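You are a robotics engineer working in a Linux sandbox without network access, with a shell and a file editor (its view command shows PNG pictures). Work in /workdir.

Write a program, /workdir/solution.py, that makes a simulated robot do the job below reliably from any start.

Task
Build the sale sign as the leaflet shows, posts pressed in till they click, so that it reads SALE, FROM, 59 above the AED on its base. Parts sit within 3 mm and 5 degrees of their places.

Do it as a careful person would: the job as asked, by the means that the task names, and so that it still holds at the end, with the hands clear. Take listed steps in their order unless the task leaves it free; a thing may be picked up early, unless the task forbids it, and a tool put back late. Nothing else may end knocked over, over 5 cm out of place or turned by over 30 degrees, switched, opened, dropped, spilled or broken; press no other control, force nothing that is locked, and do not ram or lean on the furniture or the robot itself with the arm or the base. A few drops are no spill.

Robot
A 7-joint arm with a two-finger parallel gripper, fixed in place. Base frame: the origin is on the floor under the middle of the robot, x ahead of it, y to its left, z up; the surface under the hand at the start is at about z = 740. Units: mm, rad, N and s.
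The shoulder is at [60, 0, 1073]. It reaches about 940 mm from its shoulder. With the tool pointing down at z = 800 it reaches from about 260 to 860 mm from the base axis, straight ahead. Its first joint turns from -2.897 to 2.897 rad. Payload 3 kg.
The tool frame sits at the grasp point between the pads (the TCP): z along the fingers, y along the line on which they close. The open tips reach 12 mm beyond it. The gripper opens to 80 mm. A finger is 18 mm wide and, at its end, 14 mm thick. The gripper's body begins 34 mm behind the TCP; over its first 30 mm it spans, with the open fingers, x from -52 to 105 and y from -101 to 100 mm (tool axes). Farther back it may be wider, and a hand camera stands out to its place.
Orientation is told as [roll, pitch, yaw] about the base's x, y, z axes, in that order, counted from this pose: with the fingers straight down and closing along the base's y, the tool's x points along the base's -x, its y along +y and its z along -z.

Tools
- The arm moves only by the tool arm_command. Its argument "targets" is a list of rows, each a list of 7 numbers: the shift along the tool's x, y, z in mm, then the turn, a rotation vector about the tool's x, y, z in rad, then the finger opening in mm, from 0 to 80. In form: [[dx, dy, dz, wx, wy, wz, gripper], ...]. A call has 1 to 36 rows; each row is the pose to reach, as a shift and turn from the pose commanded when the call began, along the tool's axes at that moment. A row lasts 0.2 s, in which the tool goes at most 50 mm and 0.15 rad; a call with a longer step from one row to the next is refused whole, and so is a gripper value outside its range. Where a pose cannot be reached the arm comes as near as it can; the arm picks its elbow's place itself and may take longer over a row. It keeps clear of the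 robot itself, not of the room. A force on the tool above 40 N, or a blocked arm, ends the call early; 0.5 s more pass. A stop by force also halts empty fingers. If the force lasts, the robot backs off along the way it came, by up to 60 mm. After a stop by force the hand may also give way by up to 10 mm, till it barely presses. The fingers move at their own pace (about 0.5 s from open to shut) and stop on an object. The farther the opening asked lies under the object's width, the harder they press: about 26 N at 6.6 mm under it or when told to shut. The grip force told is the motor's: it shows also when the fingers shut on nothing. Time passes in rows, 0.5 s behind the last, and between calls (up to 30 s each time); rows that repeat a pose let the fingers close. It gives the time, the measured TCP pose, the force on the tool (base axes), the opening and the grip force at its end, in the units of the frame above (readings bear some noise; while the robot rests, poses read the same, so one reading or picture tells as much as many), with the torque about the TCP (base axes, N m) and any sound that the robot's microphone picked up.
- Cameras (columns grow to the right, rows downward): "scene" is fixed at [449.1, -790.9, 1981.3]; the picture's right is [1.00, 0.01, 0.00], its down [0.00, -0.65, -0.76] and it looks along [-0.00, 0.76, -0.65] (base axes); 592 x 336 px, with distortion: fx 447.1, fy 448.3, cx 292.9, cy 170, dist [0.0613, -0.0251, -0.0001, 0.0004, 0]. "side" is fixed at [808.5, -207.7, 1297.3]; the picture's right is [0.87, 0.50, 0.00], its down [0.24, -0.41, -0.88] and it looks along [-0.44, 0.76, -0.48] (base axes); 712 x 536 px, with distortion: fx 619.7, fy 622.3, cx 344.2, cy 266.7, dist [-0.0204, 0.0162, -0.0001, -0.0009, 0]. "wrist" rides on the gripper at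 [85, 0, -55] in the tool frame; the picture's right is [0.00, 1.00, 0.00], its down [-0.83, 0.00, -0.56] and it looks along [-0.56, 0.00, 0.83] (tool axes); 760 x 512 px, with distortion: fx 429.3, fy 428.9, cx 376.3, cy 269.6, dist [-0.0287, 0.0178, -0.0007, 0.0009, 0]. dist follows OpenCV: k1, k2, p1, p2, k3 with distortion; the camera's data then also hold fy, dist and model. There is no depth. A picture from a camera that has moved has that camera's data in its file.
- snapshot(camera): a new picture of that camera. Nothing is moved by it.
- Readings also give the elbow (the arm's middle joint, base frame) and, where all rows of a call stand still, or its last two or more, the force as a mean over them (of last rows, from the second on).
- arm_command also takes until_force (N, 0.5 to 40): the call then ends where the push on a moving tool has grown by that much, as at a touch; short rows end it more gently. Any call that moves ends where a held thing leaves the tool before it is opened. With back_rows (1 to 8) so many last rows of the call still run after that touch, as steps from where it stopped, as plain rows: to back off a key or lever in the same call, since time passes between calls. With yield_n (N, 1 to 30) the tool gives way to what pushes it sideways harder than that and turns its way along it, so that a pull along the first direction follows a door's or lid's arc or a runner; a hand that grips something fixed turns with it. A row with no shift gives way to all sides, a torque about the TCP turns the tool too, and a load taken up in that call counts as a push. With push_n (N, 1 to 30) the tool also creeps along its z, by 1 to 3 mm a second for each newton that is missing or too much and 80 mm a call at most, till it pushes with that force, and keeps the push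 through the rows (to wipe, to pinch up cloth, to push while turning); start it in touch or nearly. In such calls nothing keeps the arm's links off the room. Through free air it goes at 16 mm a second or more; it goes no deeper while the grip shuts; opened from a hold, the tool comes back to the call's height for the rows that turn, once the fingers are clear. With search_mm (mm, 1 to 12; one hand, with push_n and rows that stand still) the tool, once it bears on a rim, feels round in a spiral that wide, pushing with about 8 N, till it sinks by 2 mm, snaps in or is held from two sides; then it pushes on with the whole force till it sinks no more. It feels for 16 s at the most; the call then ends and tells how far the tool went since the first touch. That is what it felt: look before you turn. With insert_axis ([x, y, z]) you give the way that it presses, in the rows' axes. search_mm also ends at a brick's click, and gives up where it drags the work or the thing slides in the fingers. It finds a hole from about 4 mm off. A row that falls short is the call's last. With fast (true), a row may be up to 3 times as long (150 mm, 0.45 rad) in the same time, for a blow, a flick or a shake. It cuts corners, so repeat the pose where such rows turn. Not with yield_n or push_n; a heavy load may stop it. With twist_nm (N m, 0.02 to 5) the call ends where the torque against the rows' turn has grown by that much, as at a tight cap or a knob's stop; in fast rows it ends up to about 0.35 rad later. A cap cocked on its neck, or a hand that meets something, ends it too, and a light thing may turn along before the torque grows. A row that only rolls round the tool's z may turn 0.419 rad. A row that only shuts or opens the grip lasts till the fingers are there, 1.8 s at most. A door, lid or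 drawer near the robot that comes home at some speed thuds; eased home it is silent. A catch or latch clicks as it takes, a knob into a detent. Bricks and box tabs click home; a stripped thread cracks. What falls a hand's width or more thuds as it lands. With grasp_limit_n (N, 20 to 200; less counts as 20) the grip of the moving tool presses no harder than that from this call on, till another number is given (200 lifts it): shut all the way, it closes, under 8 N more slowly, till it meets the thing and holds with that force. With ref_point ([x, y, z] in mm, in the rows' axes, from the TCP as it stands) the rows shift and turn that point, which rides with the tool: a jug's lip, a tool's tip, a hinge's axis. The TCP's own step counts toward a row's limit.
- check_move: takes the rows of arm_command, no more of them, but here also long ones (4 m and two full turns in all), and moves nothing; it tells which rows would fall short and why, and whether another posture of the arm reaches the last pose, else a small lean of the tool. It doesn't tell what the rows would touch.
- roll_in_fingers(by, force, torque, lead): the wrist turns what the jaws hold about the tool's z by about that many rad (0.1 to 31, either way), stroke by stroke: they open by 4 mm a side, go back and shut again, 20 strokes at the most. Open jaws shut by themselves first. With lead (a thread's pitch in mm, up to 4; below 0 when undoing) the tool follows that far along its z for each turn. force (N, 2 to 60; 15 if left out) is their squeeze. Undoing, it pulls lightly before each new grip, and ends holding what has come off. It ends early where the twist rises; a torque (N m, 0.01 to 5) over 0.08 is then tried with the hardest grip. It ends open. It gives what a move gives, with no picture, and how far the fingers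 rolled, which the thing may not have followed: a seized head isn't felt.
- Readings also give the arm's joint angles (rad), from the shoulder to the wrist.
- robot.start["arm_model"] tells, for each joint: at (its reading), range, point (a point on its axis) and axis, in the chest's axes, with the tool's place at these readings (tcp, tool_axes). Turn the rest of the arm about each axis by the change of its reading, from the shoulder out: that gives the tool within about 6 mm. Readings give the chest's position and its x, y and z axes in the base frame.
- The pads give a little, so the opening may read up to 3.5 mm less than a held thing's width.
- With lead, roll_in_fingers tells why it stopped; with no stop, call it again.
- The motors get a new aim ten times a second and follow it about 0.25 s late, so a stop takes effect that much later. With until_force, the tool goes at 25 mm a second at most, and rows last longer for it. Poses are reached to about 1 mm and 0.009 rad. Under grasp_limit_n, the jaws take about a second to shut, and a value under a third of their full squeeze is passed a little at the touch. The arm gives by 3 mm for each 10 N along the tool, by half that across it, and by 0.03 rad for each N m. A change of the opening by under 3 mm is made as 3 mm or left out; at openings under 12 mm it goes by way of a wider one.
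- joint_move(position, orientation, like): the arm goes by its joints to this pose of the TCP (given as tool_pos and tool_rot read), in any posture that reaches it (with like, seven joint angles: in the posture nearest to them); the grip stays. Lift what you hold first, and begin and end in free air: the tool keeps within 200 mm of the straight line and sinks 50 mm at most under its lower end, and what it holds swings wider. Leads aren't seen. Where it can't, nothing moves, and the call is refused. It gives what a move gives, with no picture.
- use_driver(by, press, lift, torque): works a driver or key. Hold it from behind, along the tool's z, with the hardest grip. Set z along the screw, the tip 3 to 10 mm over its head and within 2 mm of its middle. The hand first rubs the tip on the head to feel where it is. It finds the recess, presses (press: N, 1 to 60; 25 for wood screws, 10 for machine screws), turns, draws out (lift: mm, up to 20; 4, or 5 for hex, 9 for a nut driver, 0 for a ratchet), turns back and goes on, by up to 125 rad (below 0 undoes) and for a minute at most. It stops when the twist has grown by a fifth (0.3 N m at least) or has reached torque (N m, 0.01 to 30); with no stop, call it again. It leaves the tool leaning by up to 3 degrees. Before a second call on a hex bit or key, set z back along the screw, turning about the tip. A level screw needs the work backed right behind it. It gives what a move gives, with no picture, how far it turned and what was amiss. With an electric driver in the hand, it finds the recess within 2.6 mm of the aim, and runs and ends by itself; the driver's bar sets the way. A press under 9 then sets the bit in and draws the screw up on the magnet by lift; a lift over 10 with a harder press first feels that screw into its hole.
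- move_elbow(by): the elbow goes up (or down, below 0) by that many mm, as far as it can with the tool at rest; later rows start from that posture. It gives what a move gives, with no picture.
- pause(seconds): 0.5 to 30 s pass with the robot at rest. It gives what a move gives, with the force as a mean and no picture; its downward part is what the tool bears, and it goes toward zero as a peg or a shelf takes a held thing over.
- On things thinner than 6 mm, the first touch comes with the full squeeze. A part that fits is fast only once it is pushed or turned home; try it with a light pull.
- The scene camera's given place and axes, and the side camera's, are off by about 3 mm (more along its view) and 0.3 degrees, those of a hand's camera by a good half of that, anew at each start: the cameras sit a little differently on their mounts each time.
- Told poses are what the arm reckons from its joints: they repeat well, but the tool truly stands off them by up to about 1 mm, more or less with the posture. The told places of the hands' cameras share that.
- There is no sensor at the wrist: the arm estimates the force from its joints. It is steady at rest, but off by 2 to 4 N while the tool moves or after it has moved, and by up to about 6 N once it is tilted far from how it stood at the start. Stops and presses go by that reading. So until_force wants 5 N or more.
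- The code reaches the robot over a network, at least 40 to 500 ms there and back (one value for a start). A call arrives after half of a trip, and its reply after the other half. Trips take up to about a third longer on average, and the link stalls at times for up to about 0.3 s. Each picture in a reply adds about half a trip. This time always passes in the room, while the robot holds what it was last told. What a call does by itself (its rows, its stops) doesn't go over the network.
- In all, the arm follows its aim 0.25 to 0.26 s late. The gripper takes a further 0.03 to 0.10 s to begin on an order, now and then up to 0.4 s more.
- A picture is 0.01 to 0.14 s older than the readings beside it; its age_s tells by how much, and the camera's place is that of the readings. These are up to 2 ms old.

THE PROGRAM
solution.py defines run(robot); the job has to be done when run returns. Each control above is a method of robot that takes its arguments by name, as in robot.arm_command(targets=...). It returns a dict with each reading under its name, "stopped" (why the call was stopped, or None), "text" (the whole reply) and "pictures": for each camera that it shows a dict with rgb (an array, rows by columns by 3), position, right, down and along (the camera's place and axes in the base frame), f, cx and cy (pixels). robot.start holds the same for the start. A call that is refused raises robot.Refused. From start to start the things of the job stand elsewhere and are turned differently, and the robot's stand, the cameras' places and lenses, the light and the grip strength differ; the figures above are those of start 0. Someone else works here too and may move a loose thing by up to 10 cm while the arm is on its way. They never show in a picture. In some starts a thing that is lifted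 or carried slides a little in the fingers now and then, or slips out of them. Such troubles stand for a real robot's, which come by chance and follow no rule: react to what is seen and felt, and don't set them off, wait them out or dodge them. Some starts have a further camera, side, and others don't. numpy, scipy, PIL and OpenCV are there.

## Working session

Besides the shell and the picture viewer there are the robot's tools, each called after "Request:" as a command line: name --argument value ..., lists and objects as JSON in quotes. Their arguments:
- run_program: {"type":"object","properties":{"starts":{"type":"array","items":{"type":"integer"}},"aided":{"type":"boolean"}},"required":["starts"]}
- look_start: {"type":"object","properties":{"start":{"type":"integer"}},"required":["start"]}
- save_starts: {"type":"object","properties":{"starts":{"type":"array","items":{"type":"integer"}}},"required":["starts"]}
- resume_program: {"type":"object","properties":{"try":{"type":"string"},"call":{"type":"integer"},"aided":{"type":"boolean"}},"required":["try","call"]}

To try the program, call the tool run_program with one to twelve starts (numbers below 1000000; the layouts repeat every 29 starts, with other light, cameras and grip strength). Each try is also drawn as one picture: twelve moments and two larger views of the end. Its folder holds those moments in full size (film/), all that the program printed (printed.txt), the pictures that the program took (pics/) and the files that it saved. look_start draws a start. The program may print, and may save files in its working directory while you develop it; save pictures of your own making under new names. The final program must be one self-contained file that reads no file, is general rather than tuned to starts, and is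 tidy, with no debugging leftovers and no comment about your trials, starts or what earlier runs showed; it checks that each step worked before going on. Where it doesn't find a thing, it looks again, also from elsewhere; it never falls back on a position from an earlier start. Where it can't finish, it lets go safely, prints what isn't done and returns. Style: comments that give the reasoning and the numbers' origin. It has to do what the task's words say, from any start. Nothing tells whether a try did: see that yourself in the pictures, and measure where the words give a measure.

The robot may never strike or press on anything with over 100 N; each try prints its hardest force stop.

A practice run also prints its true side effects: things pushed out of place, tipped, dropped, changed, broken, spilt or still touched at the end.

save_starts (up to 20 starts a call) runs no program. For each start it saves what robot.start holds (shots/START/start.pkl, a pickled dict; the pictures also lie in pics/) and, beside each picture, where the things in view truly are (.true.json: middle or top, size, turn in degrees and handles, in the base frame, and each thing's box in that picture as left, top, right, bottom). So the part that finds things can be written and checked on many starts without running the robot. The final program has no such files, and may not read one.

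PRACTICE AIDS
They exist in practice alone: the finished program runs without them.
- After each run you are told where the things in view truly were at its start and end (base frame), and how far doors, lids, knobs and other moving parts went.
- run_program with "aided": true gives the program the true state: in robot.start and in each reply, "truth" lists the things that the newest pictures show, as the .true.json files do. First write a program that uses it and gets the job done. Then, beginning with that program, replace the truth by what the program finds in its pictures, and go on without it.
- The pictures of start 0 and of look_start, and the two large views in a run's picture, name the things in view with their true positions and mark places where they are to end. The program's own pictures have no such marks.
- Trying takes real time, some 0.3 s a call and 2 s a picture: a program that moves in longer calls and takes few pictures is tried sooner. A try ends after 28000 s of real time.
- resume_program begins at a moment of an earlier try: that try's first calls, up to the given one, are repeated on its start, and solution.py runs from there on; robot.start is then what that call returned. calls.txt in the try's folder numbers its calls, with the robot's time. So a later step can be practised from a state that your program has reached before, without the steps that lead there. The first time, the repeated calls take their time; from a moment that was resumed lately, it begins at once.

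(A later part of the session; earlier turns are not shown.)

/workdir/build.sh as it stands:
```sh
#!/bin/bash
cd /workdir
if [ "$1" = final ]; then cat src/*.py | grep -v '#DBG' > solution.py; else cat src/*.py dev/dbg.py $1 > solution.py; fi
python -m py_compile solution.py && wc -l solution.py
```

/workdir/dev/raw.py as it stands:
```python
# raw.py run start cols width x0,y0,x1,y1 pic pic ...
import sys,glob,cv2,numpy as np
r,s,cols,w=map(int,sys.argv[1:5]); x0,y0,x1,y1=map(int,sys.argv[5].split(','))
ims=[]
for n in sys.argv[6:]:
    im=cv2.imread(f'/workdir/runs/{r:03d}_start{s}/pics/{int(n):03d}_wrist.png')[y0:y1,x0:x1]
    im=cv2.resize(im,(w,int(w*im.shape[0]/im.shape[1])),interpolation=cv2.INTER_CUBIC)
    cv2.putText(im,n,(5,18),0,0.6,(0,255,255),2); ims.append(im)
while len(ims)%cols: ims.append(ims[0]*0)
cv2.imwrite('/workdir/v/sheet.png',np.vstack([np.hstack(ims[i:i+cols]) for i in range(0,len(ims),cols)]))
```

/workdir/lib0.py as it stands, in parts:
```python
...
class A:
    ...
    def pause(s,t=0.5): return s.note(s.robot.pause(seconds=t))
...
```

View /workdir/runs/059_start193/film.png

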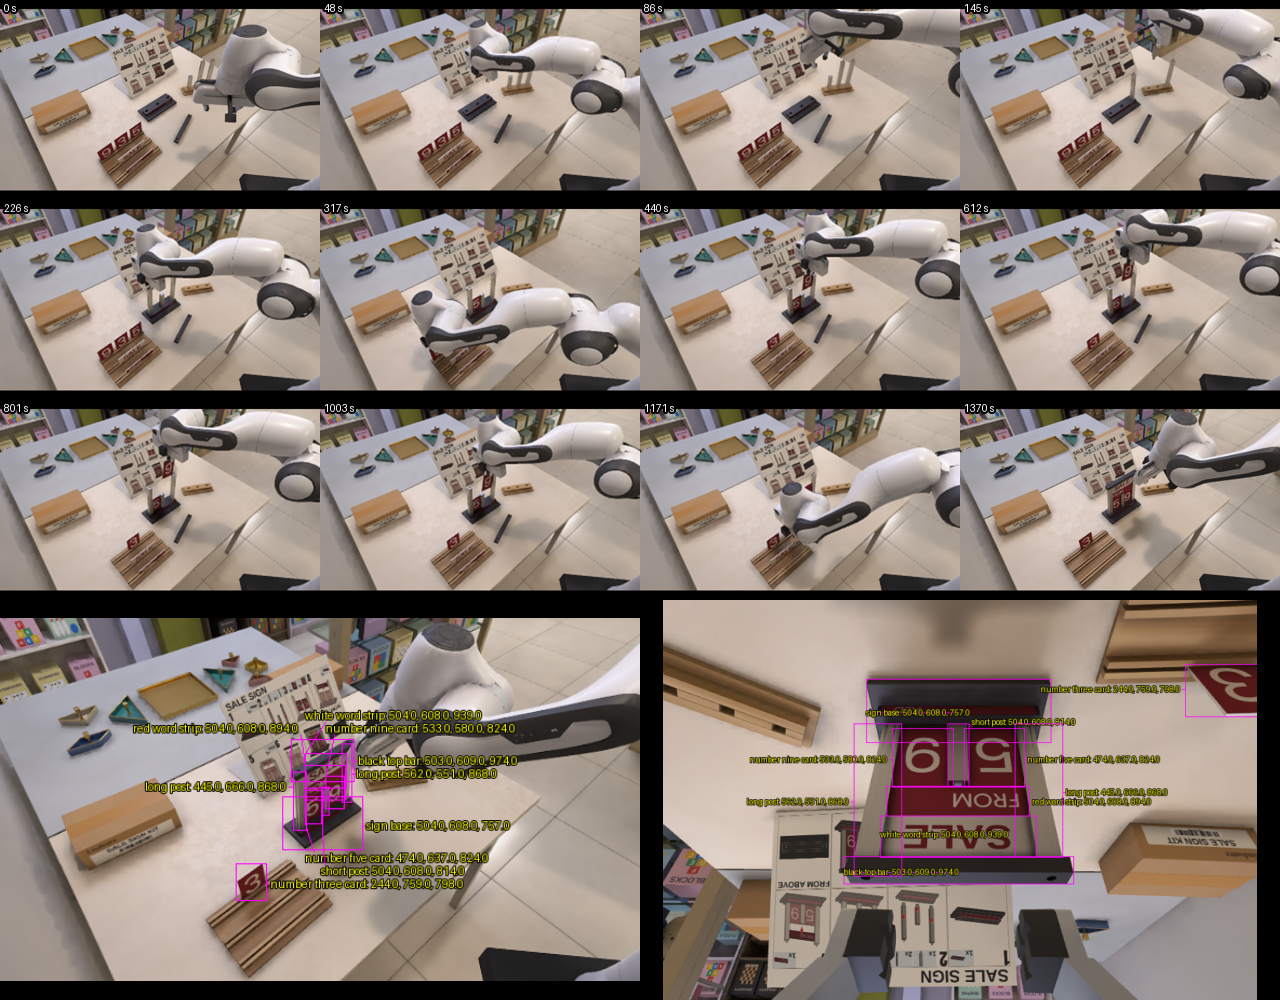

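View /workdir/runs/059_start192/film.png

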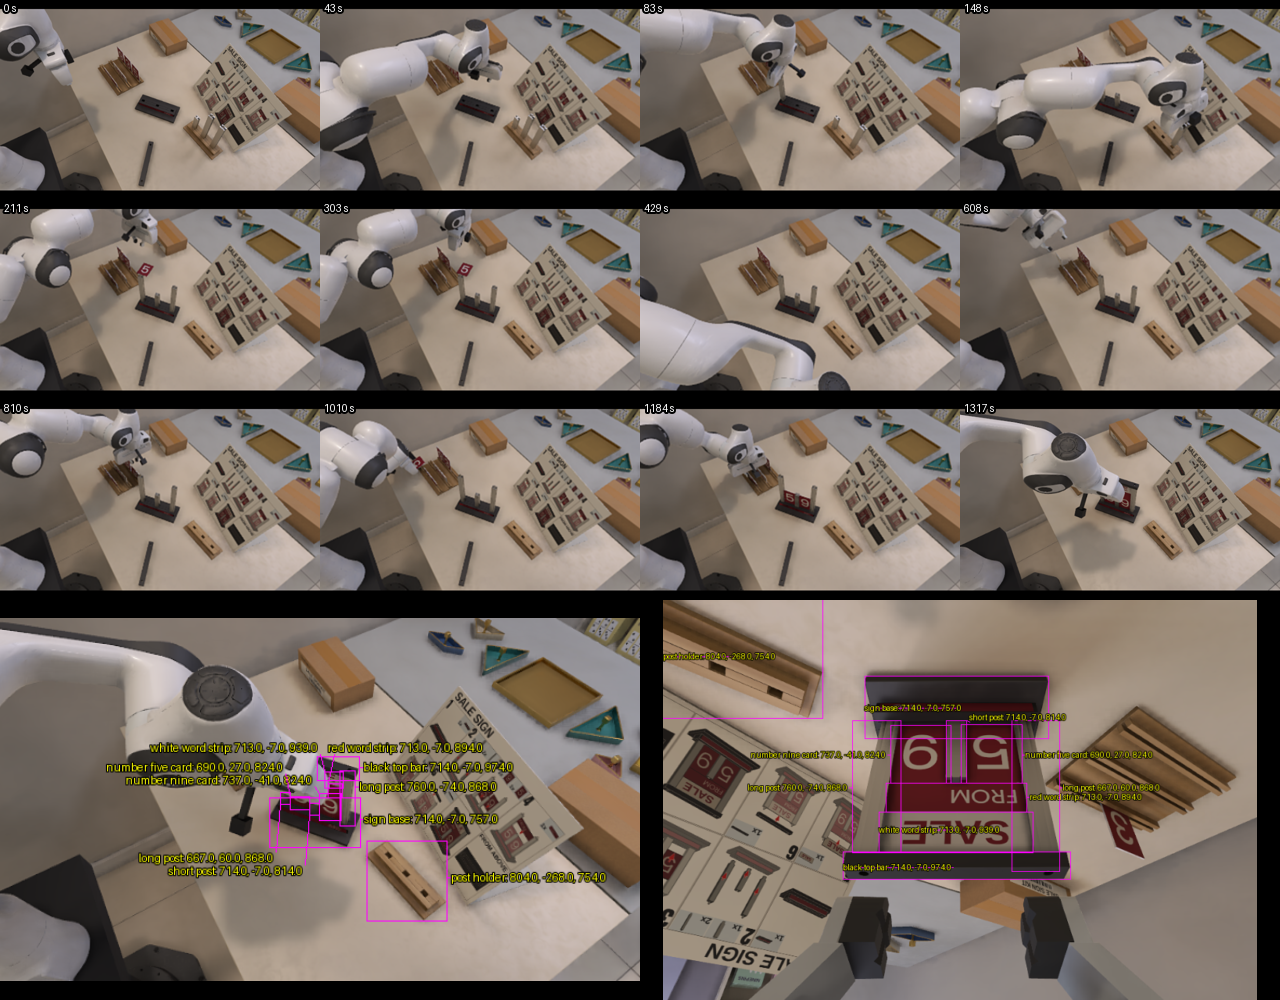

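```bash
cd /workdir; awk '$2>300 && $2<1080' runs/059_start193/calls.txt | awk '{printf "%s:%d%s ", $1,$2,substr($4,1,1)}' | fold -w 220; echo; python - <<'EOF'
import glob,os
print([os.path.basename(p)[:3] for p in sorted(glob.glob('/workdir/runs/059_start193/pics/*_wrist.png'))][45:])
EOF
```

```text
153:300j 154:301p 155:301s 156:304a 157:307j 158:309a 159:310s 160:312a 161:313s 162:314a 163:317a 164:317s 165:320a 166:325a 167:326a 168:327a 169:329a 170:330j 171:333a 172:333s 173:335a 174:337a 175:337s 176:339a 177:
341a 178:342s 179:344a 180:346j 181:346s 182:348j 183:348s 184:353a 185:354s 186:356a 187:356s 188:358a 189:358s 190:366a 191:367a 192:369a 193:374a 194:375a 195:377a 196:377s 197:384a 198:386a 199:388a 200:393a 201:394a
 202:396a 203:396s 204:404a 205:405a 206:407a 207:412a 208:413a 209:415a 210:415s 211:421a 212:424a 213:426a 214:431a 215:432a 216:434a 217:434s 218:440a 219:443a 220:444a 221:449a 222:450a 223:453a 224:453s 225:458a 226
:462a 227:463a 228:468a 229:469a 230:471a 231:471s 232:472a 233:474a 234:476a 235:476s 236:483a 237:485a 238:486a 239:491a 240:492a 241:494a 242:495s 243:502a 244:504a 245:505a 246:510a 247:511a 248:513a 249:514s 250:521
a 251:523a 252:524a 253:529a 254:531a 255:533a 256:533s 257:539a 258:542a 259:543a 260:548a 261:550a 262:551a 263:552s 264:553a 265:554a 266:556a 267:556s 268:561a 269:563a 270:566a 271:570a 272:572a 273:574a 274:574s 27
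5:581a 276:583a 277:585a 278:590a 279:591a 280:593a 281:593s 282:600a 283:602a 284:604a 285:609a 286:610a 287:612a 288:612s 289:619a 290:621a 291:623a 292:628a 293:629a 294:631a 295:631s 296:636a 297:637a 298:639a 299:64
3a 300:644a 301:646a 302:646s 303:651a 304:654a 305:657a 306:662a 307:663a 308:665a 309:665s 310:670a 311:672a 312:675a 313:679a 314:680a 315:682a 316:683j 317:684s 318:685j 319:686s 320:691a 321:691s 322:693a 323:693s 3
24:696a 325:696s 326:703a 327:705a 328:706a 329:712a 330:713a 331:715a 332:715s 333:720a 334:724a 335:725a 336:730a 337:731a 338:733a 339:734s 340:741a 341:743a 342:744a 343:749a 344:750a 345:752a 346:752s 347:759a 348:7
60a 349:763a 350:768a 351:769a 352:771a 353:771s 354:775a 355:777a 356:778a 357:782a 358:783a 359:785a 360:785s 361:792a 362:794a 363:796a 364:801a 365:802a 366:804a 367:804s 368:812a 369:813a 370:815a 371:820a 372:821a 
373:823a 374:823s 375:829a 376:832a 377:834a 378:839a 379:840a 380:842a 381:842s 382:850a 383:852a 384:853a 385:858a 386:859a 387:861a 388:862s 389:867a 390:870a 391:872a 392:877a 393:879a 394:881a 395:881s 396:888a 397:
890a 398:891a 399:896a 400:898a 401:900a 402:900s 403:906a 404:908a 405:910a 406:915a 407:916a 408:918a 409:919s 410:923a 411:926a 412:929a 413:934a 414:935a 415:938a 416:938s 417:943a 418:947a 419:948a 420:953a 421:955a
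 422:957a 423:957s 424:964a 425:966a 426:968a 427:973a 428:974a 429:976a 430:976s 431:983a 432:985a 433:987a 434:992a 435:993a 436:996a 437:996s 438:1002a 439:1005a 440:1006a 441:1012a 442:1013a 443:1015a 444:1015s 445:1
021a 446:1024a 447:1026a 448:1031a 449:1032a 450:1034a 451:1035s 452:1039a 453:1042a 454:1045a 455:1050a 456:1051a 457:1053a 458:1055j 459:1056s 460:1062a 461:1062s 462:1064a 463:1064s 464:1067a 465:1069a 466:1070a 467:1
072a 468:1073j 469:1076a 470:1076s 471:1077a 
['190', '192', '196', '204', '208', '211', '214', '216', '219', '221', '223', '231', '239', '247', '254', '262', '270', '274', '282', '289', '297', '305', '309', '316', '324', '332', '339', '347', '354', '363', '365', '367', '369', '371', '378', '386', '393', '401', '408', '416', '423', '430', '438', '445', '453', '460', '467', '475', '482', '489', '497', '504', '513', '515', '517', '524', '527', '530', '533', '535', '537', '539', '548', '551', '553', '556', '559', '561', '563', '565', '567', '569', '571', '578', '582', '584', '587', '590', '592', '594', '596', '603', '608', '612', '615', '618', '624', '627', '630', '633', '636', '639', '644', '649', '651', '654', '658', '660', '662', '664', '666', '674', '679', '688', '691']
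```

```bash
cd /workdir; python dev/raw.py 59 193 4 480 170,120,600,512 208 214 219 221 223 231 239 262 363 369 371 378 524 527 535 537
```

```text
(no output)
```

View /workdir/v/sheet.png

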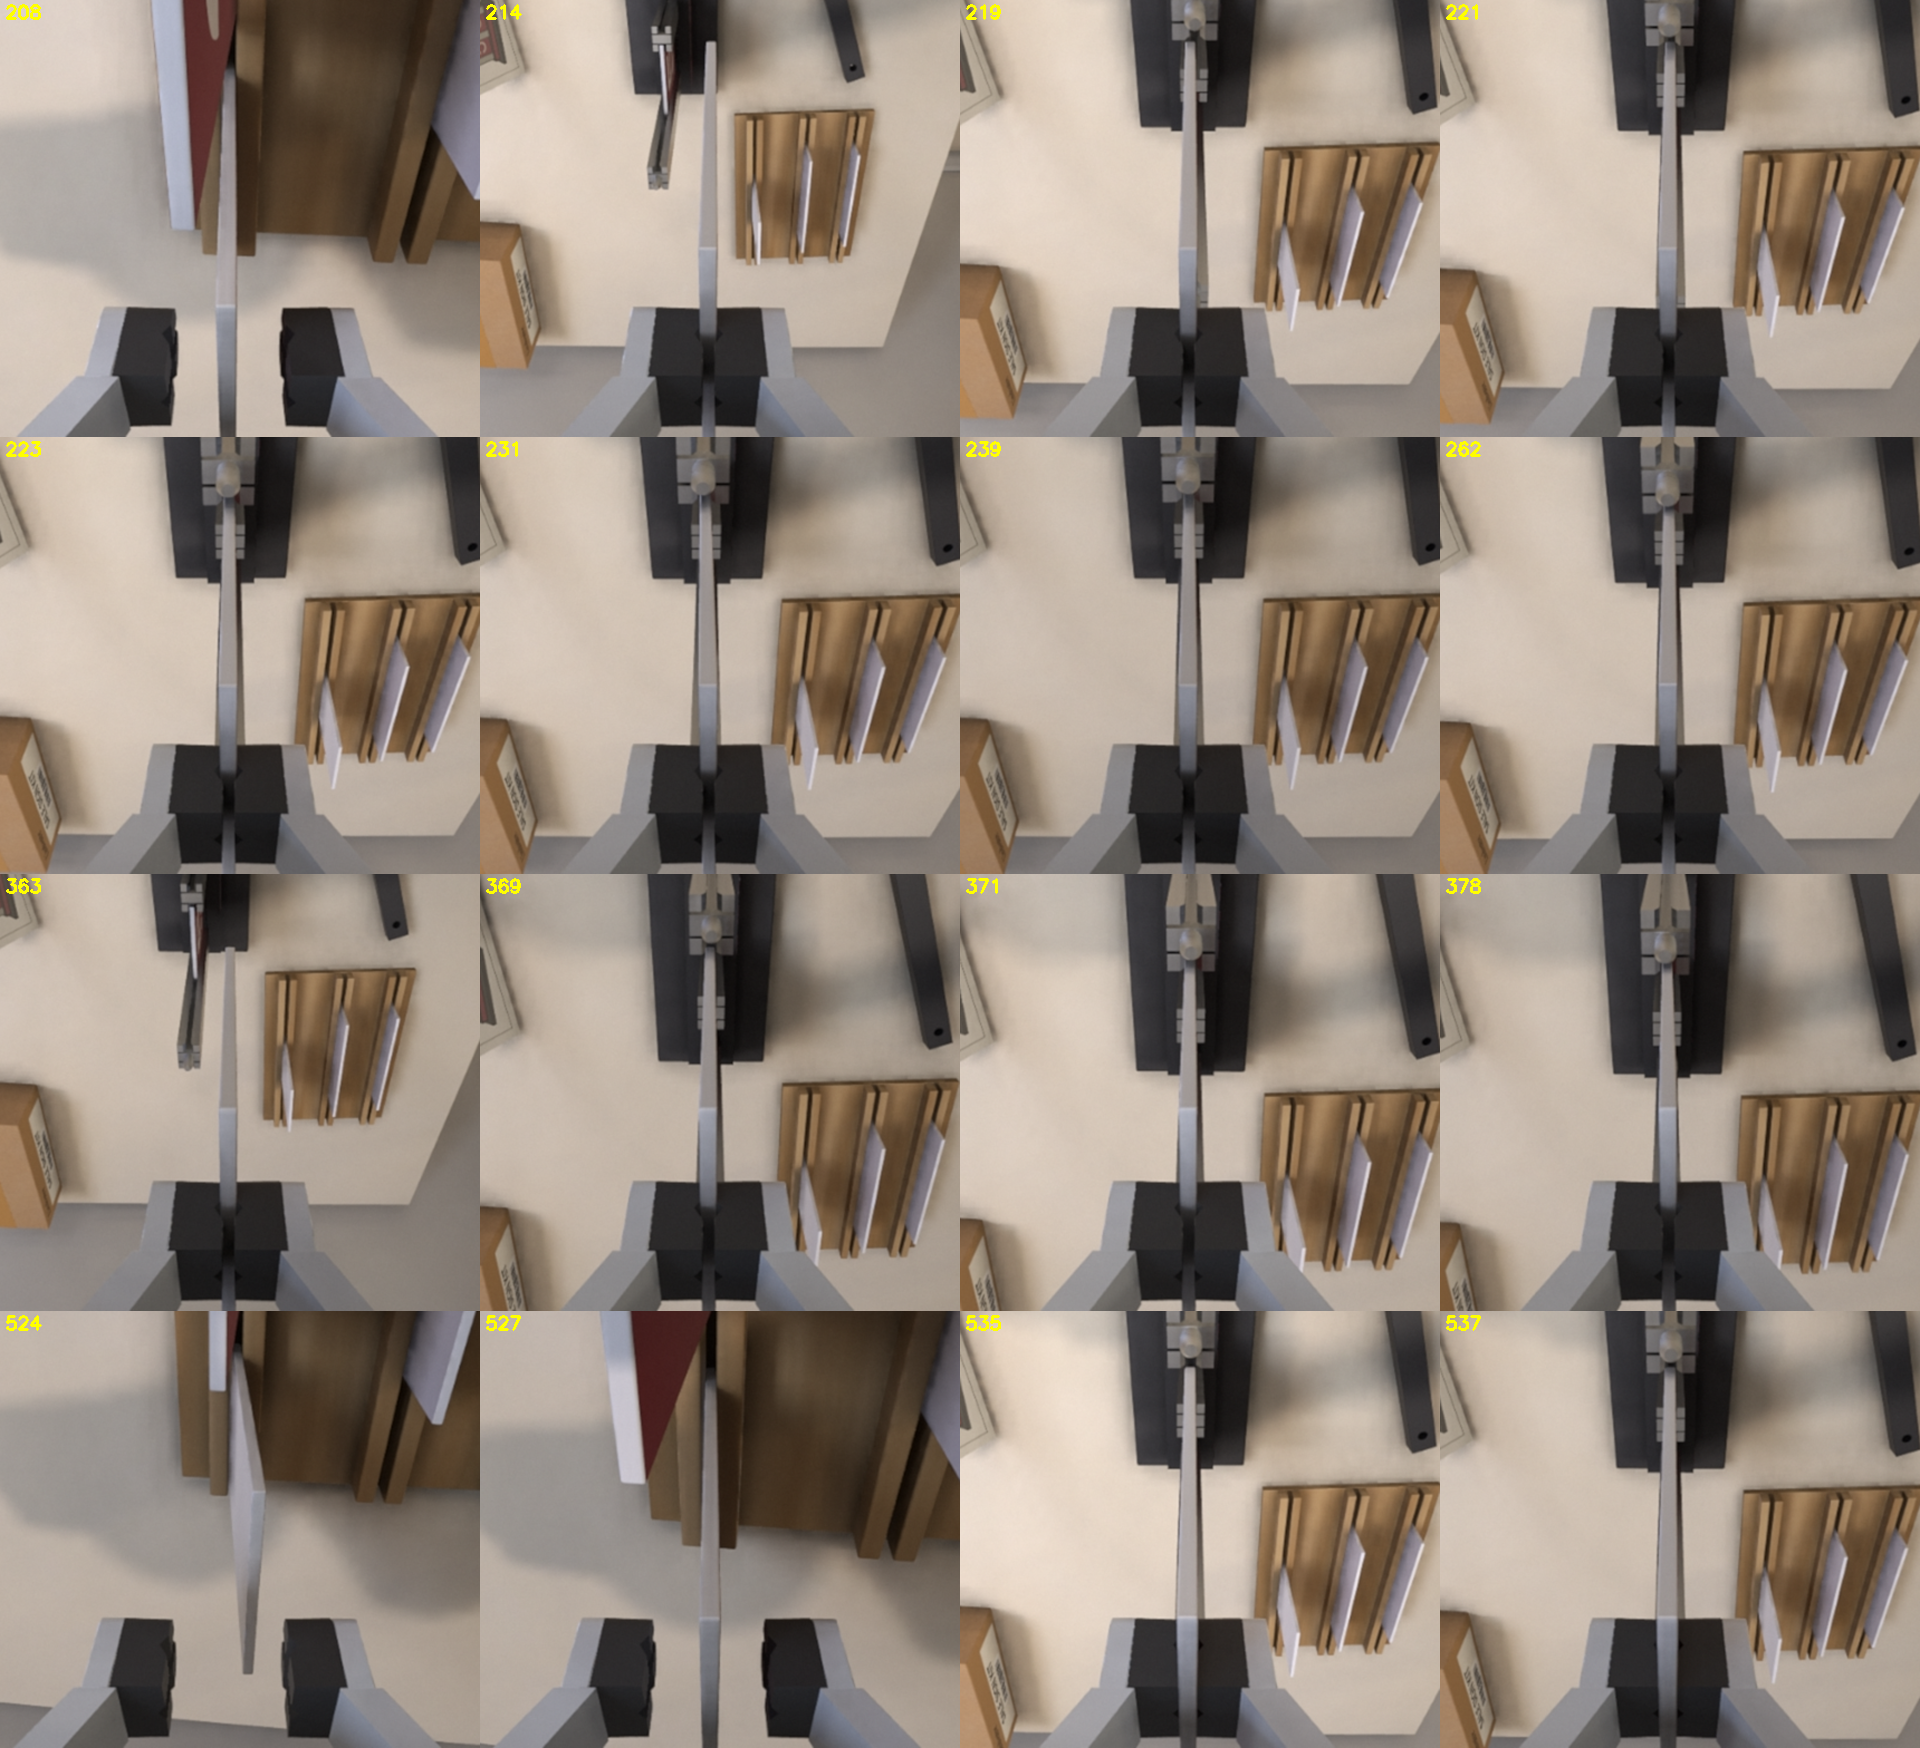

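```bash
cd /workdir; cat > solution.py <<'EOF'
def run(robot):
    print(robot.start['text'])
    for c in ('wrist','scene','side'):
        try: robot.snapshot(camera=c)
        except Exception as e: print(c,e)
    r=robot.pause(seconds=1); print(r['text'])
    for k in range(3):
        r=robot.arm_command(targets=[[0,0,1.5*(i+1),0,0,0,0] for i in range(4)],until_force=12); print(r['text'])
        robot.snapshot(camera='wrist')
EOF
```

```text
(no output)
```

Request:
resume_program --try "runs/059_start193" --call 190

```text
start 193: the program ran to its end; ended at 376 s after 10 calls; force stops 0; side effects: sign nine is still touched; picture: runs/060_start193/film.png
truly, at the start (base frame, mm): sign base middle [517.0, 633.0, 757.0], turned -45.0 degrees; number nine card middle [180.0, 838.0, 798.0], turned -43.0 degrees; number five card middle [306.0, 723.0, 798.0], turned -43.0 degrees; red word strip middle [166.0, 681.0, 768.0], turned -43.0 degrees; white word strip middle [207.0, 725.0, 773.0], turned -43.0 degrees; black top bar middle [380.0, 482.0, 748.0], turned 157.0 degrees; long post middle [689.0, 392.0, 862.0], turned -73.0 degrees; short post middle [672.0, 449.0, 809.0], turned -73.0 degrees; long post middle [707.0, 334.0, 862.0], turned -73.0 degrees
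truly, at the end (base frame, mm): sign base middle [503.0, 609.0, 757.0], turned -45.0 degrees; number nine card middle [530.0, 583.0, 919.0], turned -45.0 degrees; number five card middle [474.0, 638.0, 824.0], turned -44.0 degrees; red word strip middle [166.0, 625.0, 768.0], turned -43.0 degrees; white word strip middle [207.0, 669.0, 773.0], turned -43.0 degrees; black top bar middle [380.0, 482.0, 748.0], turned 157.0 degrees; long post middle [561.0, 551.0, 868.0], turned -45.0 degrees; short post middle [503.0, 609.0, 814.0], turned -45.0 degrees; long post middle [445.0, 666.0, 868.0], turned 135.0 degrees; post holder middle [689.0, 392.0, 754.0], turned -73.0 degrees; sale sign leaflet middle [792.0, 732.0, 873.0], turned -40.0 degrees; number three card middle [243.0, 724.0, 798.0], turned -43.0 degrees; card rack middle [201.0, 678.0, 751.0], turned -43.0 degrees
time_s: 366.3
tool_pos: [536.0, 575.7, 973.9]
tool_rot: [0.0, -0.073, 2.363]
contact_force: [-0.7, -0.7, 3.1]
torque: [0.12, 0.12, 0.02]
opening: 2.5
finger_force: 24.8
joint angles: [0.836, 0.73, 0.04, 1.241, 0.049, 1.166, -1.517]
elbow: [240.1, 204.0, 1253.9]
joints allow a turn about the tool's z of: [3.84, -2.269]
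chest position: [-0.0, -0.1, 1072.9]
chest axes: [[1.0, 0.0, 0.0], [0.0, 1.0, 0.0], [0.0, 0.0, 1.0]]
stopped in row 31: the force on the tool changed by as much as was asked; the commanded pose now lies on the row's line, as far along as the tool got
time_s: 369.5
tool_pos: [536.0, 575.8, 973.8]
tool_rot: [0.0, -0.073, 2.363]
contact_force: [-0.5, -1.0, 2.5]
mean force: [-0.46, -0.92, 2.54]
torque: [0.13, 0.12, 0.02]
opening: 2.5
finger_force: 24.7
joint angles: [0.836, 0.73, 0.04, 1.243, 0.049, 1.166, -1.517]
elbow: [240.1, 204.0, 1253.9]
chest position: [-0.0, -0.1, 1072.9]
chest axes: [[1.0, 0.0, 0.0], [0.0, 1.0, 0.0], [0.0, 0.0, 1.0]]
time_s: 371.2
tool_pos: [536.5, 575.9, 973.4]
tool_rot: [-0.004, -0.077, 2.363]
contact_force: [-1.1, -2.6, 11.3]
torque: [0.16, 0.23, 0.0]
opening: 2.5
finger_force: 24.7
joint angles: [0.833, 0.731, 0.042, 1.241, 0.051, 1.161, -1.518]
elbow: [241.0, 204.0, 1253.0]
joints allow a turn about the tool's z of: [3.84, -2.269]
chest position: [-0.2, -0.3, 1072.9]
chest axes: [[1.0, 0.0, 0.0002], [0.0, 1.0, 0.0002], [-0.0002, -0.0002, 1.0]]
time_s: 373.3
tool_pos: [536.8, 576.3, 973.1]
tool_rot: [-0.007, -0.077, 2.362]
contact_force: [-1.4, -4.6, 18.7]
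torque: [0.17, 0.27, -0.04]
opening: 2.5
finger_force: 25.1
joint angles: [0.833, 0.731, 0.044, 1.243, 0.052, 1.155, -1.517]
elbow: [241.0, 204.0, 1253.0]
joints allow a turn about the tool's z of: [3.84, -2.269]
chest position: [-0.3, -0.5, 1072.9]
chest axes: [[1.0, 0.0, 0.0003], [0.0, 1.0, 0.0004], [-0.0003, -0.0004, 1.0]]
time_s: 375.5
tool_pos: [537.2, 576.6, 972.4]
tool_rot: [-0.012, -0.075, 2.362]
contact_force: [-1.2, -5.5, 27.3]
torque: [0.09, 0.21, -0.04]
opening: 2.5
finger_force: 25.1
joint angles: [0.833, 0.73, 0.044, 1.25, 0.049, 1.145, -1.515]
elbow: [240.1, 203.8, 1253.9]
joints allow a turn about the tool's z of: [3.84, -2.269]
chest position: [-0.4, -0.7, 1073.0]
chest axes: [[1.0, 0.0, 0.0005], [0.0, 1.0, 0.0006], [-0.0005, -0.0006, 1.0]]
```

```bash
cd /workdir; cp /tmp/final_v58.py solution.py; ls runs/060_start193/pics; grep -v "^chest\|^elbow" runs/060_start193/printed.txt | cut -c1-200
```

```text
226_wrist.json
226_wrist.png
227_scene.json
227_scene.png
228_side.json
228_side.png
231_wrist.json
231_wrist.png
233_wrist.json
233_wrist.png
235_wrist.json
235_wrist.png
time_s: 366.3
tool_pos: [536.0, 575.7, 973.9]
tool_rot: [0.0, -0.073, 2.363]
contact_force: [-0.7, -0.7, 3.1]
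torque: [0.12, 0.12, 0.02]
opening: 2.5
finger_force: 24.8
joint angles: [0.836, 0.73, 0.04, 1.241, 0.049, 1.166, -1.517]
joints allow a turn about the tool's z of: [3.84, -2.269]
stopped in row 31: the force on the tool changed by as much as was asked; the commanded pose now lies on the row's line, as far along as the tool got
time_s: 369.5
tool_pos: [536.0, 575.8, 973.8]
tool_rot: [0.0, -0.073, 2.363]
contact_force: [-0.5, -1.0, 2.5]
mean force: [-0.46, -0.92, 2.54]
torque: [0.13, 0.12, 0.02]
opening: 2.5
finger_force: 24.7
joint angles: [0.836, 0.73, 0.04, 1.243, 0.049, 1.166, -1.517]
time_s: 371.2
tool_pos: [536.5, 575.9, 973.4]
tool_rot: [-0.004, -0.077, 2.363]
contact_force: [-1.1, -2.6, 11.3]
torque: [0.16, 0.23, 0.0]
opening: 2.5
finger_force: 24.7
joint angles: [0.833, 0.731, 0.042, 1.241, 0.051, 1.161, -1.518]
joints allow a turn about the tool's z of: [3.84, -2.269]
time_s: 373.3
tool_pos: [536.8, 576.3, 973.1]
tool_rot: [-0.007, -0.077, 2.362]
contact_force: [-1.4, -4.6, 18.7]
torque: [0.17, 0.27, -0.04]
opening: 2.5
finger_force: 25.1
joint angles: [0.833, 0.731, 0.044, 1.243, 0.052, 1.155, -1.517]
joints allow a turn about the tool's z of: [3.84, -2.269]
time_s: 375.5
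tool_pos: [537.2, 576.6, 972.4]
tool_rot: [-0.012, -0.075, 2.362]
contact_force: [-1.2, -5.5, 27.3]
torque: [0.09, 0.21, -0.04]
opening: 2.5
finger_force: 25.1
joint angles: [0.833, 0.73, 0.044, 1.25, 0.049, 1.145, -1.515]
joints allow a turn about the tool's z of: [3.84, -2.269]
```

```bash
cd /workdir; ./build.sh final; md5sum solution.py /tmp/final_v58.py; grep -n -i "trial\|start [0-9]\|earlier run\|debug\|truth\|open(\|pickle" solution.py
```

```text
2308 solution.py
fed5593713d34f460f139cedf3f336b3  solution.py
fed5593713d34f460f139cedf3f336b3  /tmp/final_v58.py
641:def in_the_open(points, things):
658:            fits = (length < LONG + 15) & in_the_open(ends.mean(1), things)
```

Request:
run_program --starts '[196,197,198,199,200,201,202,203,204,205,206,207]'

```text
start 196: the program ran to its end; ended at 750 s after 440 calls; force stops 0; side effects: none; picture: runs/061_start196/film.png
truly, at the start (base frame, mm): sign base middle [482.0, 580.0, 757.0], turned -164.0 degrees; number nine card middle [59.0, 791.0, 798.0], turned -17.0 degrees; number five card middle [221.0, 740.0, 798.0], turned -17.0 degrees; red word strip middle [112.0, 643.0, 768.0], turned -17.0 degrees; white word strip middle [130.0, 701.0, 773.0], turned -17.0 degrees; black top bar middle [463.0, 212.0, 748.0], turned -87.0 degrees; long post middle [648.0, 420.0, 862.0], turned -58.0 degrees; short post middle [616.0, 471.0, 809.0], turned -58.0 degrees; long post middle [680.0, 369.0, 862.0], turned -58.0 degrees
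truly, at the end (base frame, mm): sign base middle [482.0, 580.0, 757.0], turned -164.0 degrees; number nine card middle [443.0, 569.0, 824.0], turned -164.0 degrees; number five card middle [521.0, 591.0, 824.0], turned -164.0 degrees; red word strip middle [482.0, 580.0, 894.0], turned -164.0 degrees; white word strip middle [482.0, 580.0, 939.0], turned -164.0 degrees; black top bar middle [482.0, 580.0, 974.0], turned 16.0 degrees; long post middle [404.0, 558.0, 868.0], turned -164.0 degrees; short post middle [482.0, 580.0, 814.0], turned -165.0 degrees; long post middle [561.0, 603.0, 868.0], turned 16.0 degrees; number three card middle [140.0, 766.0, 798.0], turned -17.0 degrees; card rack middle [121.0, 706.0, 751.0], turned -17.0 degrees; sale sign leaflet middle [652.0, 762.0, 873.0], turned -42.0 degrees
Trying again: the top bar is not where it was.
Trying again: the top bar slipped out of the fingers.
The sign is built.

start 197: the program ran to its end; ended at 544 s after 271 calls; force stops 0; side effects: none; picture: runs/061_start197/film.png
truly, at the start (base frame, mm): sign base middle [362.0, 433.0, 757.0], turned -34.0 degrees; number nine card middle [226.0, 759.0, 798.0], turned -79.0 degrees; number five card middle [259.0, 592.0, 798.0], turned -79.0 degrees; red word strip middle [122.0, 641.0, 768.0], turned -79.0 degrees; white word strip middle [181.0, 653.0, 773.0], turned -79.0 degrees; black top bar middle [477.0, 65.0, 748.0], turned 100.0 degrees; long post middle [658.0, 316.0, 862.0], turned -49.0 degrees; short post middle [618.0, 361.0, 809.0], turned -49.0 degrees; long post middle [698.0, 271.0, 862.0], turned -49.0 degrees; post holder middle [658.0, 316.0, 754.0], turned -49.0 degrees
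truly, at the end (base frame, mm): sign base middle [363.0, 433.0, 757.0], turned -34.0 degrees; number nine card middle [397.0, 409.0, 824.0], turned -35.0 degrees; number five card middle [329.0, 456.0, 824.0], turned -35.0 degrees; red word strip middle [363.0, 433.0, 894.0], turned -34.0 degrees; white word strip middle [363.0, 433.0, 939.0], turned -34.0 degrees; black top bar middle [363.0, 433.0, 974.0], turned -34.0 degrees; long post middle [430.0, 386.0, 868.0], turned 145.0 degrees; short post middle [363.0, 433.0, 814.0], turned -35.0 degrees; long post middle [295.0, 479.0, 868.0], turned -34.0 degrees
Trying again: the top bar slipped out of the fingers.
The sign is built.

start 198: the program ran to its end; ended at 514 s after 277 calls; force stops 0; side effects: none; picture: runs/061_start198/film.png
truly, at the start (base frame, mm): sign base middle [476.0, 515.0, 757.0], turned 121.0 degrees; number nine card middle [288.0, 817.0, 798.0], turned -63.0 degrees; number five card middle [367.0, 666.0, 798.0], turned -63.0 degrees; red word strip middle [221.0, 675.0, 768.0], turned -63.0 degrees; white word strip middle [275.0, 703.0, 773.0], turned -63.0 degrees; black top bar middle [612.0, 568.0, 748.0], turned 136.0 degrees; long post middle [634.0, 327.0, 862.0], turned -9.0 degrees; short post middle [575.0, 336.0, 809.0], turned -9.0 degrees; long post middle [694.0, 318.0, 862.0], turned -9.0 degrees
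truly, at the end (base frame, mm): sign base middle [476.0, 515.0, 757.0], turned 121.0 degrees; number nine card middle [455.0, 550.0, 824.0], turned 121.0 degrees; number five card middle [497.0, 479.0, 824.0], turned 121.0 degrees; red word strip middle [477.0, 515.0, 894.0], turned 121.0 degrees; white word strip middle [476.0, 516.0, 939.0], turned 121.0 degrees; black top bar middle [477.0, 515.0, 974.0], turned 121.0 degrees; long post middle [518.0, 445.0, 868.0], turned 121.0 degrees; short post middle [476.0, 515.0, 814.0], turned -60.0 degrees; long post middle [435.0, 585.0, 868.0], turned 122.0 degrees; sale sign leaflet middle [745.0, 634.0, 873.0], turned -43.0 degrees; number three card middle [313.0, 724.0, 798.0], turned -63.0 degrees
The sign is built.

start 199: the program ran to its end; ended at 391 s after 236 calls; force stops 0; side effects: none; picture: runs/061_start199/film.png
truly, at the start (base frame, mm): sign base middle [466.0, 259.0, 757.0], turned -11.0 degrees; number nine card middle [541.0, 594.0, 798.0], turned -74.0 degrees; number five card middle [588.0, 431.0, 798.0], turned -74.0 degrees; red word strip middle [447.0, 468.0, 768.0], turned -74.0 degrees; white word strip middle [505.0, 485.0, 773.0], turned -74.0 degrees; black top bar middle [507.0, 62.0, 748.0], turned -83.0 degrees; long post middle [697.0, 87.0, 862.0], turned -93.0 degrees; short post middle [701.0, 147.0, 809.0], turned -93.0 degrees; long post middle [694.0, 27.0, 862.0], turned -93.0 degrees; card rack middle [505.0, 495.0, 751.0], turned -74.0 degrees; number three card middle [565.0, 512.0, 798.0], turned -74.0 degrees
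truly, at the end (base frame, mm): sign base middle [466.0, 259.0, 757.0], turned -11.0 degrees; number nine card middle [506.0, 252.0, 824.0], turned -11.0 degrees; number five card middle [426.0, 267.0, 824.0], turned -11.0 degrees; red word strip middle [467.0, 259.0, 894.0], turned -11.0 degrees; white word strip middle [467.0, 259.0, 939.0], turned -11.0 degrees; black top bar middle [467.0, 259.0, 974.0], turned -11.0 degrees; long post middle [547.0, 244.0, 868.0], turned 169.0 degrees; short post middle [466.0, 259.0, 814.0], turned -11.0 degrees; long post middle [386.0, 275.0, 868.0], turned -11.0 degrees; post holder middle [697.0, 87.0, 754.0], turned -93.0 degrees
The sign is built.

start 200: the program ran to its end; ended at 377 s after 237 calls; force stops 0; side effects: none; picture: runs/061_start200/film.png
truly, at the start (base frame, mm): sign base middle [404.0, 596.0, 757.0], turned -135.0 degrees; number nine card middle [165.0, 764.0, 798.0], turned -72.0 degrees; number five card middle [218.0, 602.0, 798.0], turned -72.0 degrees; red word strip middle [76.0, 635.0, 768.0], turned -72.0 degrees; white word strip middle [133.0, 653.0, 773.0], turned -72.0 degrees; black top bar middle [397.0, 247.0, 748.0], turned -73.0 degrees; long post middle [636.0, 348.0, 862.0], turned -59.0 degrees; short post middle [605.0, 400.0, 809.0], turned -59.0 degrees; long post middle [667.0, 297.0, 862.0], turned -59.0 degrees; post holder middle [636.0, 348.0, 754.0], turned -59.0 degrees
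truly, at the end (base frame, mm): sign base middle [404.0, 596.0, 757.0], turned -135.0 degrees; number nine card middle [375.0, 567.0, 824.0], turned -135.0 degrees; number five card middle [433.0, 625.0, 824.0], turned -135.0 degrees; red word strip middle [404.0, 596.0, 894.0], turned -136.0 degrees; white word strip middle [404.0, 595.0, 939.0], turned -136.0 degrees; black top bar middle [404.0, 596.0, 974.0], turned 45.0 degrees; long post middle [346.0, 538.0, 868.0], turned -135.0 degrees; short post middle [404.0, 596.0, 814.0], turned -135.0 degrees; long post middle [462.0, 653.0, 868.0], turned -135.0 degrees; number three card middle [192.0, 683.0, 798.0], turned -72.0 degrees; card rack middle [132.0, 664.0, 751.0], turned -72.0 degrees; sale sign leaflet middle [648.0, 719.0, 873.0], turned -49.0 degrees
The sign is built.

start 201: the program ran to its end; ended at 456 s after 289 calls; force stops 0; side effects: none; picture: runs/061_start201/film.png
truly, at the start (base frame, mm): sign base middle [360.0, 484.0, 757.0], turned -153.0 degrees; number nine card middle [222.0, 852.0, 798.0], turned -65.0 degrees; number five card middle [295.0, 699.0, 798.0], turned -65.0 degrees; red word strip middle [150.0, 713.0, 768.0], turned -65.0 degrees; white word strip middle [204.0, 739.0, 773.0], turned -65.0 degrees; black top bar middle [472.0, 340.0, 748.0], turned -146.0 degrees; long post middle [670.0, 416.0, 862.0], turned -55.0 degrees; short post middle [636.0, 466.0, 809.0], turned -55.0 degrees; long post middle [704.0, 367.0, 862.0], turned -55.0 degrees; post holder middle [670.0, 416.0, 754.0], turned -55.0 degrees
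truly, at the end (base frame, mm): sign base middle [360.0, 483.0, 757.0], turned -153.0 degrees; number nine card middle [323.0, 464.0, 824.0], turned -153.0 degrees; number five card middle [396.0, 502.0, 824.0], turned -153.0 degrees; red word strip middle [359.0, 484.0, 894.0], turned -153.0 degrees; white word strip middle [360.0, 484.0, 939.0], turned -153.0 degrees; black top bar middle [360.0, 484.0, 974.0], turned 28.0 degrees; long post middle [287.0, 446.0, 868.0], turned -153.0 degrees; short post middle [360.0, 483.0, 814.0], turned -153.0 degrees; long post middle [432.0, 521.0, 868.0], turned 28.0 degrees; number three card middle [249.0, 757.0, 798.0], turned -64.0 degrees; card rack middle [193.0, 730.0, 751.0], turned -64.0 degrees
The sign is built.

start 202: the program ran to its end; ended at 368 s after 236 calls; force stops 0; side effects: none; picture: runs/061_start202/film.png
truly, at the start (base frame, mm): sign base middle [450.0, 408.0, 757.0], turned 36.0 degrees; number nine card middle [318.0, 711.0, 798.0], turned -40.0 degrees; number five card middle [447.0, 601.0, 798.0], turned -40.0 degrees; red word strip middle [309.0, 554.0, 768.0], turned -40.0 degrees; white word strip middle [348.0, 600.0, 773.0], turned -40.0 degrees; black top bar middle [548.0, 157.0, 748.0], turned -180.0 degrees; long post middle [628.0, 307.0, 862.0], turned -42.0 degrees; short post middle [583.0, 347.0, 809.0], turned -42.0 degrees; long post middle [673.0, 267.0, 862.0], turned -42.0 degrees
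truly, at the end (base frame, mm): sign base middle [450.0, 408.0, 757.0], turned 36.0 degrees; number nine card middle [483.0, 432.0, 824.0], turned 36.0 degrees; number five card middle [417.0, 384.0, 824.0], turned 36.0 degrees; red word strip middle [449.0, 408.0, 894.0], turned 36.0 degrees; white word strip middle [449.0, 408.0, 939.0], turned 36.0 degrees; black top bar middle [450.0, 408.0, 974.0], turned 36.0 degrees; long post middle [384.0, 360.0, 868.0], turned 36.0 degrees; short post middle [450.0, 408.0, 814.0], turned -144.0 degrees; long post middle [516.0, 456.0, 868.0], turned 35.0 degrees; post holder middle [628.0, 307.0, 754.0], turned -42.0 degrees
The sign is built.

start 203: the program ran to its end; ended at 522 s after 295 calls; force stops 0; side effects: none; picture: runs/061_start203/film.png
truly, at the start (base frame, mm): sign base middle [337.0, 422.0, 757.0], turned 48.0 degrees; number nine card middle [284.0, 840.0, 798.0], turned -28.0 degrees; number five card middle [433.0, 759.0, 798.0], turned -28.0 degrees; red word strip middle [308.0, 684.0, 768.0], turned -28.0 degrees; white word strip middle [337.0, 737.0, 773.0], turned -28.0 degrees; black top bar middle [407.0, 265.0, 748.0], turned -11.0 degrees; long post middle [638.0, 362.0, 862.0], turned -20.0 degrees; short post middle [581.0, 383.0, 809.0], turned -20.0 degrees; long post middle [694.0, 342.0, 862.0], turned -20.0 degrees; card rack middle [329.0, 744.0, 751.0], turned -28.0 degrees; number three card middle [359.0, 799.0, 798.0], turned -28.0 degrees
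truly, at the end (base frame, mm): sign base middle [338.0, 422.0, 757.0], turned 48.0 degrees; number nine card middle [365.0, 452.0, 824.0], turned 48.0 degrees; number five card middle [310.0, 391.0, 824.0], turned 48.0 degrees; red word strip middle [337.0, 422.0, 894.0], turned 48.0 degrees; white word strip middle [338.0, 422.0, 939.0], turned 48.0 degrees; black top bar middle [337.0, 422.0, 974.0], turned 48.0 degrees; long post middle [392.0, 483.0, 868.0], turned 48.0 degrees; short post middle [338.0, 422.0, 814.0], turned 48.0 degrees; long post middle [283.0, 361.0, 868.0], turned 48.0 degrees; post holder middle [638.0, 362.0, 754.0], turned -20.0 degrees
The second long post has shifted in the fingers, so it is set down and taken anew.
Trying again: the second long post slipped out of the fingers.
The sign is built.

start 204: the program ran to its end; ended at 462 s after 245 calls; force stops 0; side effects: none; picture: runs/061_start204/film.png
truly, at the start (base frame, mm): sign base middle [434.0, 387.0, 757.0], turned -172.0 degrees; number nine card middle [227.0, 774.0, 798.0], turned -13.0 degrees; number five card middle [393.0, 736.0, 798.0], turned -13.0 degrees; red word strip middle [292.0, 631.0, 768.0], turned -13.0 degrees; white word strip middle [305.0, 689.0, 773.0], turned -13.0 degrees; black top bar middle [572.0, 537.0, 748.0], turned 119.0 degrees; long post middle [713.0, 281.0, 862.0], turned -76.0 degrees; short post middle [699.0, 339.0, 809.0], turned -76.0 degrees; long post middle [727.0, 223.0, 862.0], turned -76.0 degrees; card rack middle [296.0, 694.0, 751.0], turned -13.0 degrees; number three card middle [310.0, 755.0, 798.0], turned -13.0 degrees
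truly, at the end (base frame, mm): sign base middle [434.0, 387.0, 757.0], turned -171.0 degrees; number nine card middle [394.0, 381.0, 824.0], turned -172.0 degrees; number five card middle [476.0, 393.0, 824.0], turned -172.0 degrees; red word strip middle [435.0, 387.0, 894.0], turned -171.0 degrees; white word strip middle [435.0, 387.0, 939.0], turned -172.0 degrees; black top bar middle [434.0, 387.0, 974.0], turned 9.0 degrees; long post middle [515.0, 399.0, 868.0], turned 9.0 degrees; short post middle [434.0, 387.0, 814.0], turned 9.0 degrees; long post middle [354.0, 375.0, 868.0], turned -171.0 degrees; number three card middle [310.0, 755.0, 798.0], turned -13.0 degrees; card rack middle [296.0, 694.0, 751.0], turned -13.0 degrees
The sign is built.

start 205: the program ran to its end; ended at 558 s after 331 calls; force stops 0; side effects: none; picture: runs/061_start205/film.png
truly, at the start (base frame, mm): sign base middle [386.0, 454.0, 757.0], turned -79.0 degrees; number nine card middle [237.0, 832.0, 798.0], turned -38.0 degrees; number five card middle [370.0, 727.0, 798.0], turned -38.0 degrees; red word strip middle [234.0, 675.0, 768.0], turned -38.0 degrees; white word strip middle [271.0, 722.0, 773.0], turned -38.0 degrees; black top bar middle [701.0, 601.0, 748.0], turned 147.0 degrees; long post middle [676.0, 370.0, 862.0], turned -74.0 degrees; short post middle [660.0, 428.0, 809.0], turned -74.0 degrees; long post middle [693.0, 312.0, 862.0], turned -74.0 degrees; card rack middle [265.0, 730.0, 751.0], turned -38.0 degrees; number three card middle [303.0, 779.0, 798.0], turned -38.0 degrees
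truly, at the end (base frame, mm): sign base middle [386.0, 454.0, 757.0], turned -79.0 degrees; number nine card middle [394.0, 414.0, 824.0], turned -79.0 degrees; number five card middle [378.0, 494.0, 824.0], turned -79.0 degrees; red word strip middle [386.0, 455.0, 894.0], turned -79.0 degrees; white word strip middle [386.0, 454.0, 939.0], turned -79.0 degrees; black top bar middle [386.0, 455.0, 974.0], turned -79.0 degrees; long post middle [401.0, 374.0, 868.0], turned -79.0 degrees; short post middle [386.0, 454.0, 814.0], turned -79.0 degrees; long post middle [370.0, 534.0, 868.0], turned 101.0 degrees
Trying again: the second long post slipped out of the fingers.
The 9 has shifted in the fingers, so it is set down and taken anew.
The sign is built.

start 206: the program ran to its end; ended at 1442 s after 773 calls; force stops 0; side effects: none; picture: runs/061_start206/film.png
truly, at the start (base frame, mm): sign base middle [508.0, 559.0, 757.0], turned 42.0 degrees; number nine card middle [281.0, 832.0, 798.0], turned -40.0 degrees; number five card middle [411.0, 723.0, 798.0], turned -40.0 degrees; red word strip middle [274.0, 675.0, 768.0], turned -40.0 degrees; white word strip middle [312.0, 721.0, 773.0], turned -40.0 degrees; black top bar middle [527.0, 333.0, 748.0], turned -30.0 degrees; long post middle [693.0, 424.0, 862.0], turned -52.0 degrees; short post middle [656.0, 471.0, 809.0], turned -52.0 degrees; long post middle [730.0, 377.0, 862.0], turned -52.0 degrees; number three card middle [346.0, 778.0, 798.0], turned -40.0 degrees; card rack middle [306.0, 730.0, 751.0], turned -40.0 degrees
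truly, at the end (base frame, mm): sign base middle [497.0, 548.0, 757.0], turned 42.0 degrees; number nine card middle [527.0, 575.0, 824.0], turned 42.0 degrees; number five card middle [466.0, 520.0, 824.0], turned 42.0 degrees; red word strip middle [497.0, 548.0, 894.0], turned 42.0 degrees; white word strip middle [287.0, 558.0, 758.0], turned -23.0 degrees; black top bar middle [527.0, 333.0, 748.0], turned -30.0 degrees; long post middle [436.0, 494.0, 868.0], turned 42.0 degrees; short post middle [497.0, 548.0, 814.0], turned -139.0 degrees; long post middle [558.0, 602.0, 868.0], turned -138.0 degrees; number three card middle [256.0, 671.0, 798.0], turned -23.0 degrees; card rack middle [231.0, 613.0, 751.0], turned -23.0 degrees
The 9 has shifted in the fingers, so it is set down and taken anew.
Trying again: the SALE slipped out of the fingers.
Trying again: the SALE is not where it was.
Trying again: the hand met something at the SALE.
Cannot go on: the hand met something at the SALE.
Not in place: SALE, top bar.

start 207: the program ran to its end; ended at 513 s after 285 calls; force stops 0; side effects: none; picture: runs/061_start207/film.png
truly, at the start (base frame, mm): sign base middle [507.0, 499.0, 757.0], turned 148.0 degrees; number nine card middle [129.0, 687.0, 798.0], turned -17.0 degrees; number five card middle [291.0, 636.0, 798.0], turned -17.0 degrees; red word strip middle [182.0, 539.0, 768.0], turned -17.0 degrees; white word strip middle [200.0, 597.0, 773.0], turned -17.0 degrees; black top bar middle [581.0, 177.0, 748.0], turned -72.0 degrees; long post middle [730.0, 373.0, 862.0], turned -38.0 degrees; short post middle [683.0, 410.0, 809.0], turned -38.0 degrees; long post middle [777.0, 336.0, 862.0], turned -38.0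 degrees; card rack middle [191.0, 602.0, 751.0], turned -17.0 degrees; number three card middle [210.0, 662.0, 798.0], turned -17.0 degrees
truly, at the end (base frame, mm): sign base middle [507.0, 499.0, 757.0], turned 148.0 degrees; number nine card middle [472.0, 521.0, 824.0], turned 148.0 degrees; number five card middle [542.0, 477.0, 824.0], turned 148.0 degrees; red word strip middle [508.0, 499.0, 894.0], turned 148.0 degrees; white word strip middle [507.0, 498.0, 939.0], turned 148.0 degrees; black top bar middle [507.0, 499.0, 974.0], turned 147.0 degrees; long post middle [576.0, 456.0, 868.0], turned -32.0 degrees; short post middle [507.0, 499.0, 814.0], turned -32.0 degrees; long post middle [438.0, 542.0, 868.0], turned 148.0 degrees; sale sign leaflet middle [780.0, 607.0, 873.0], turned -50.0 degrees
The 5 has shifted in the fingers, so it is set down and taken anew.
The top bar has shifted in the fingers, so it is set down and taken anew.
The sign is built.
```

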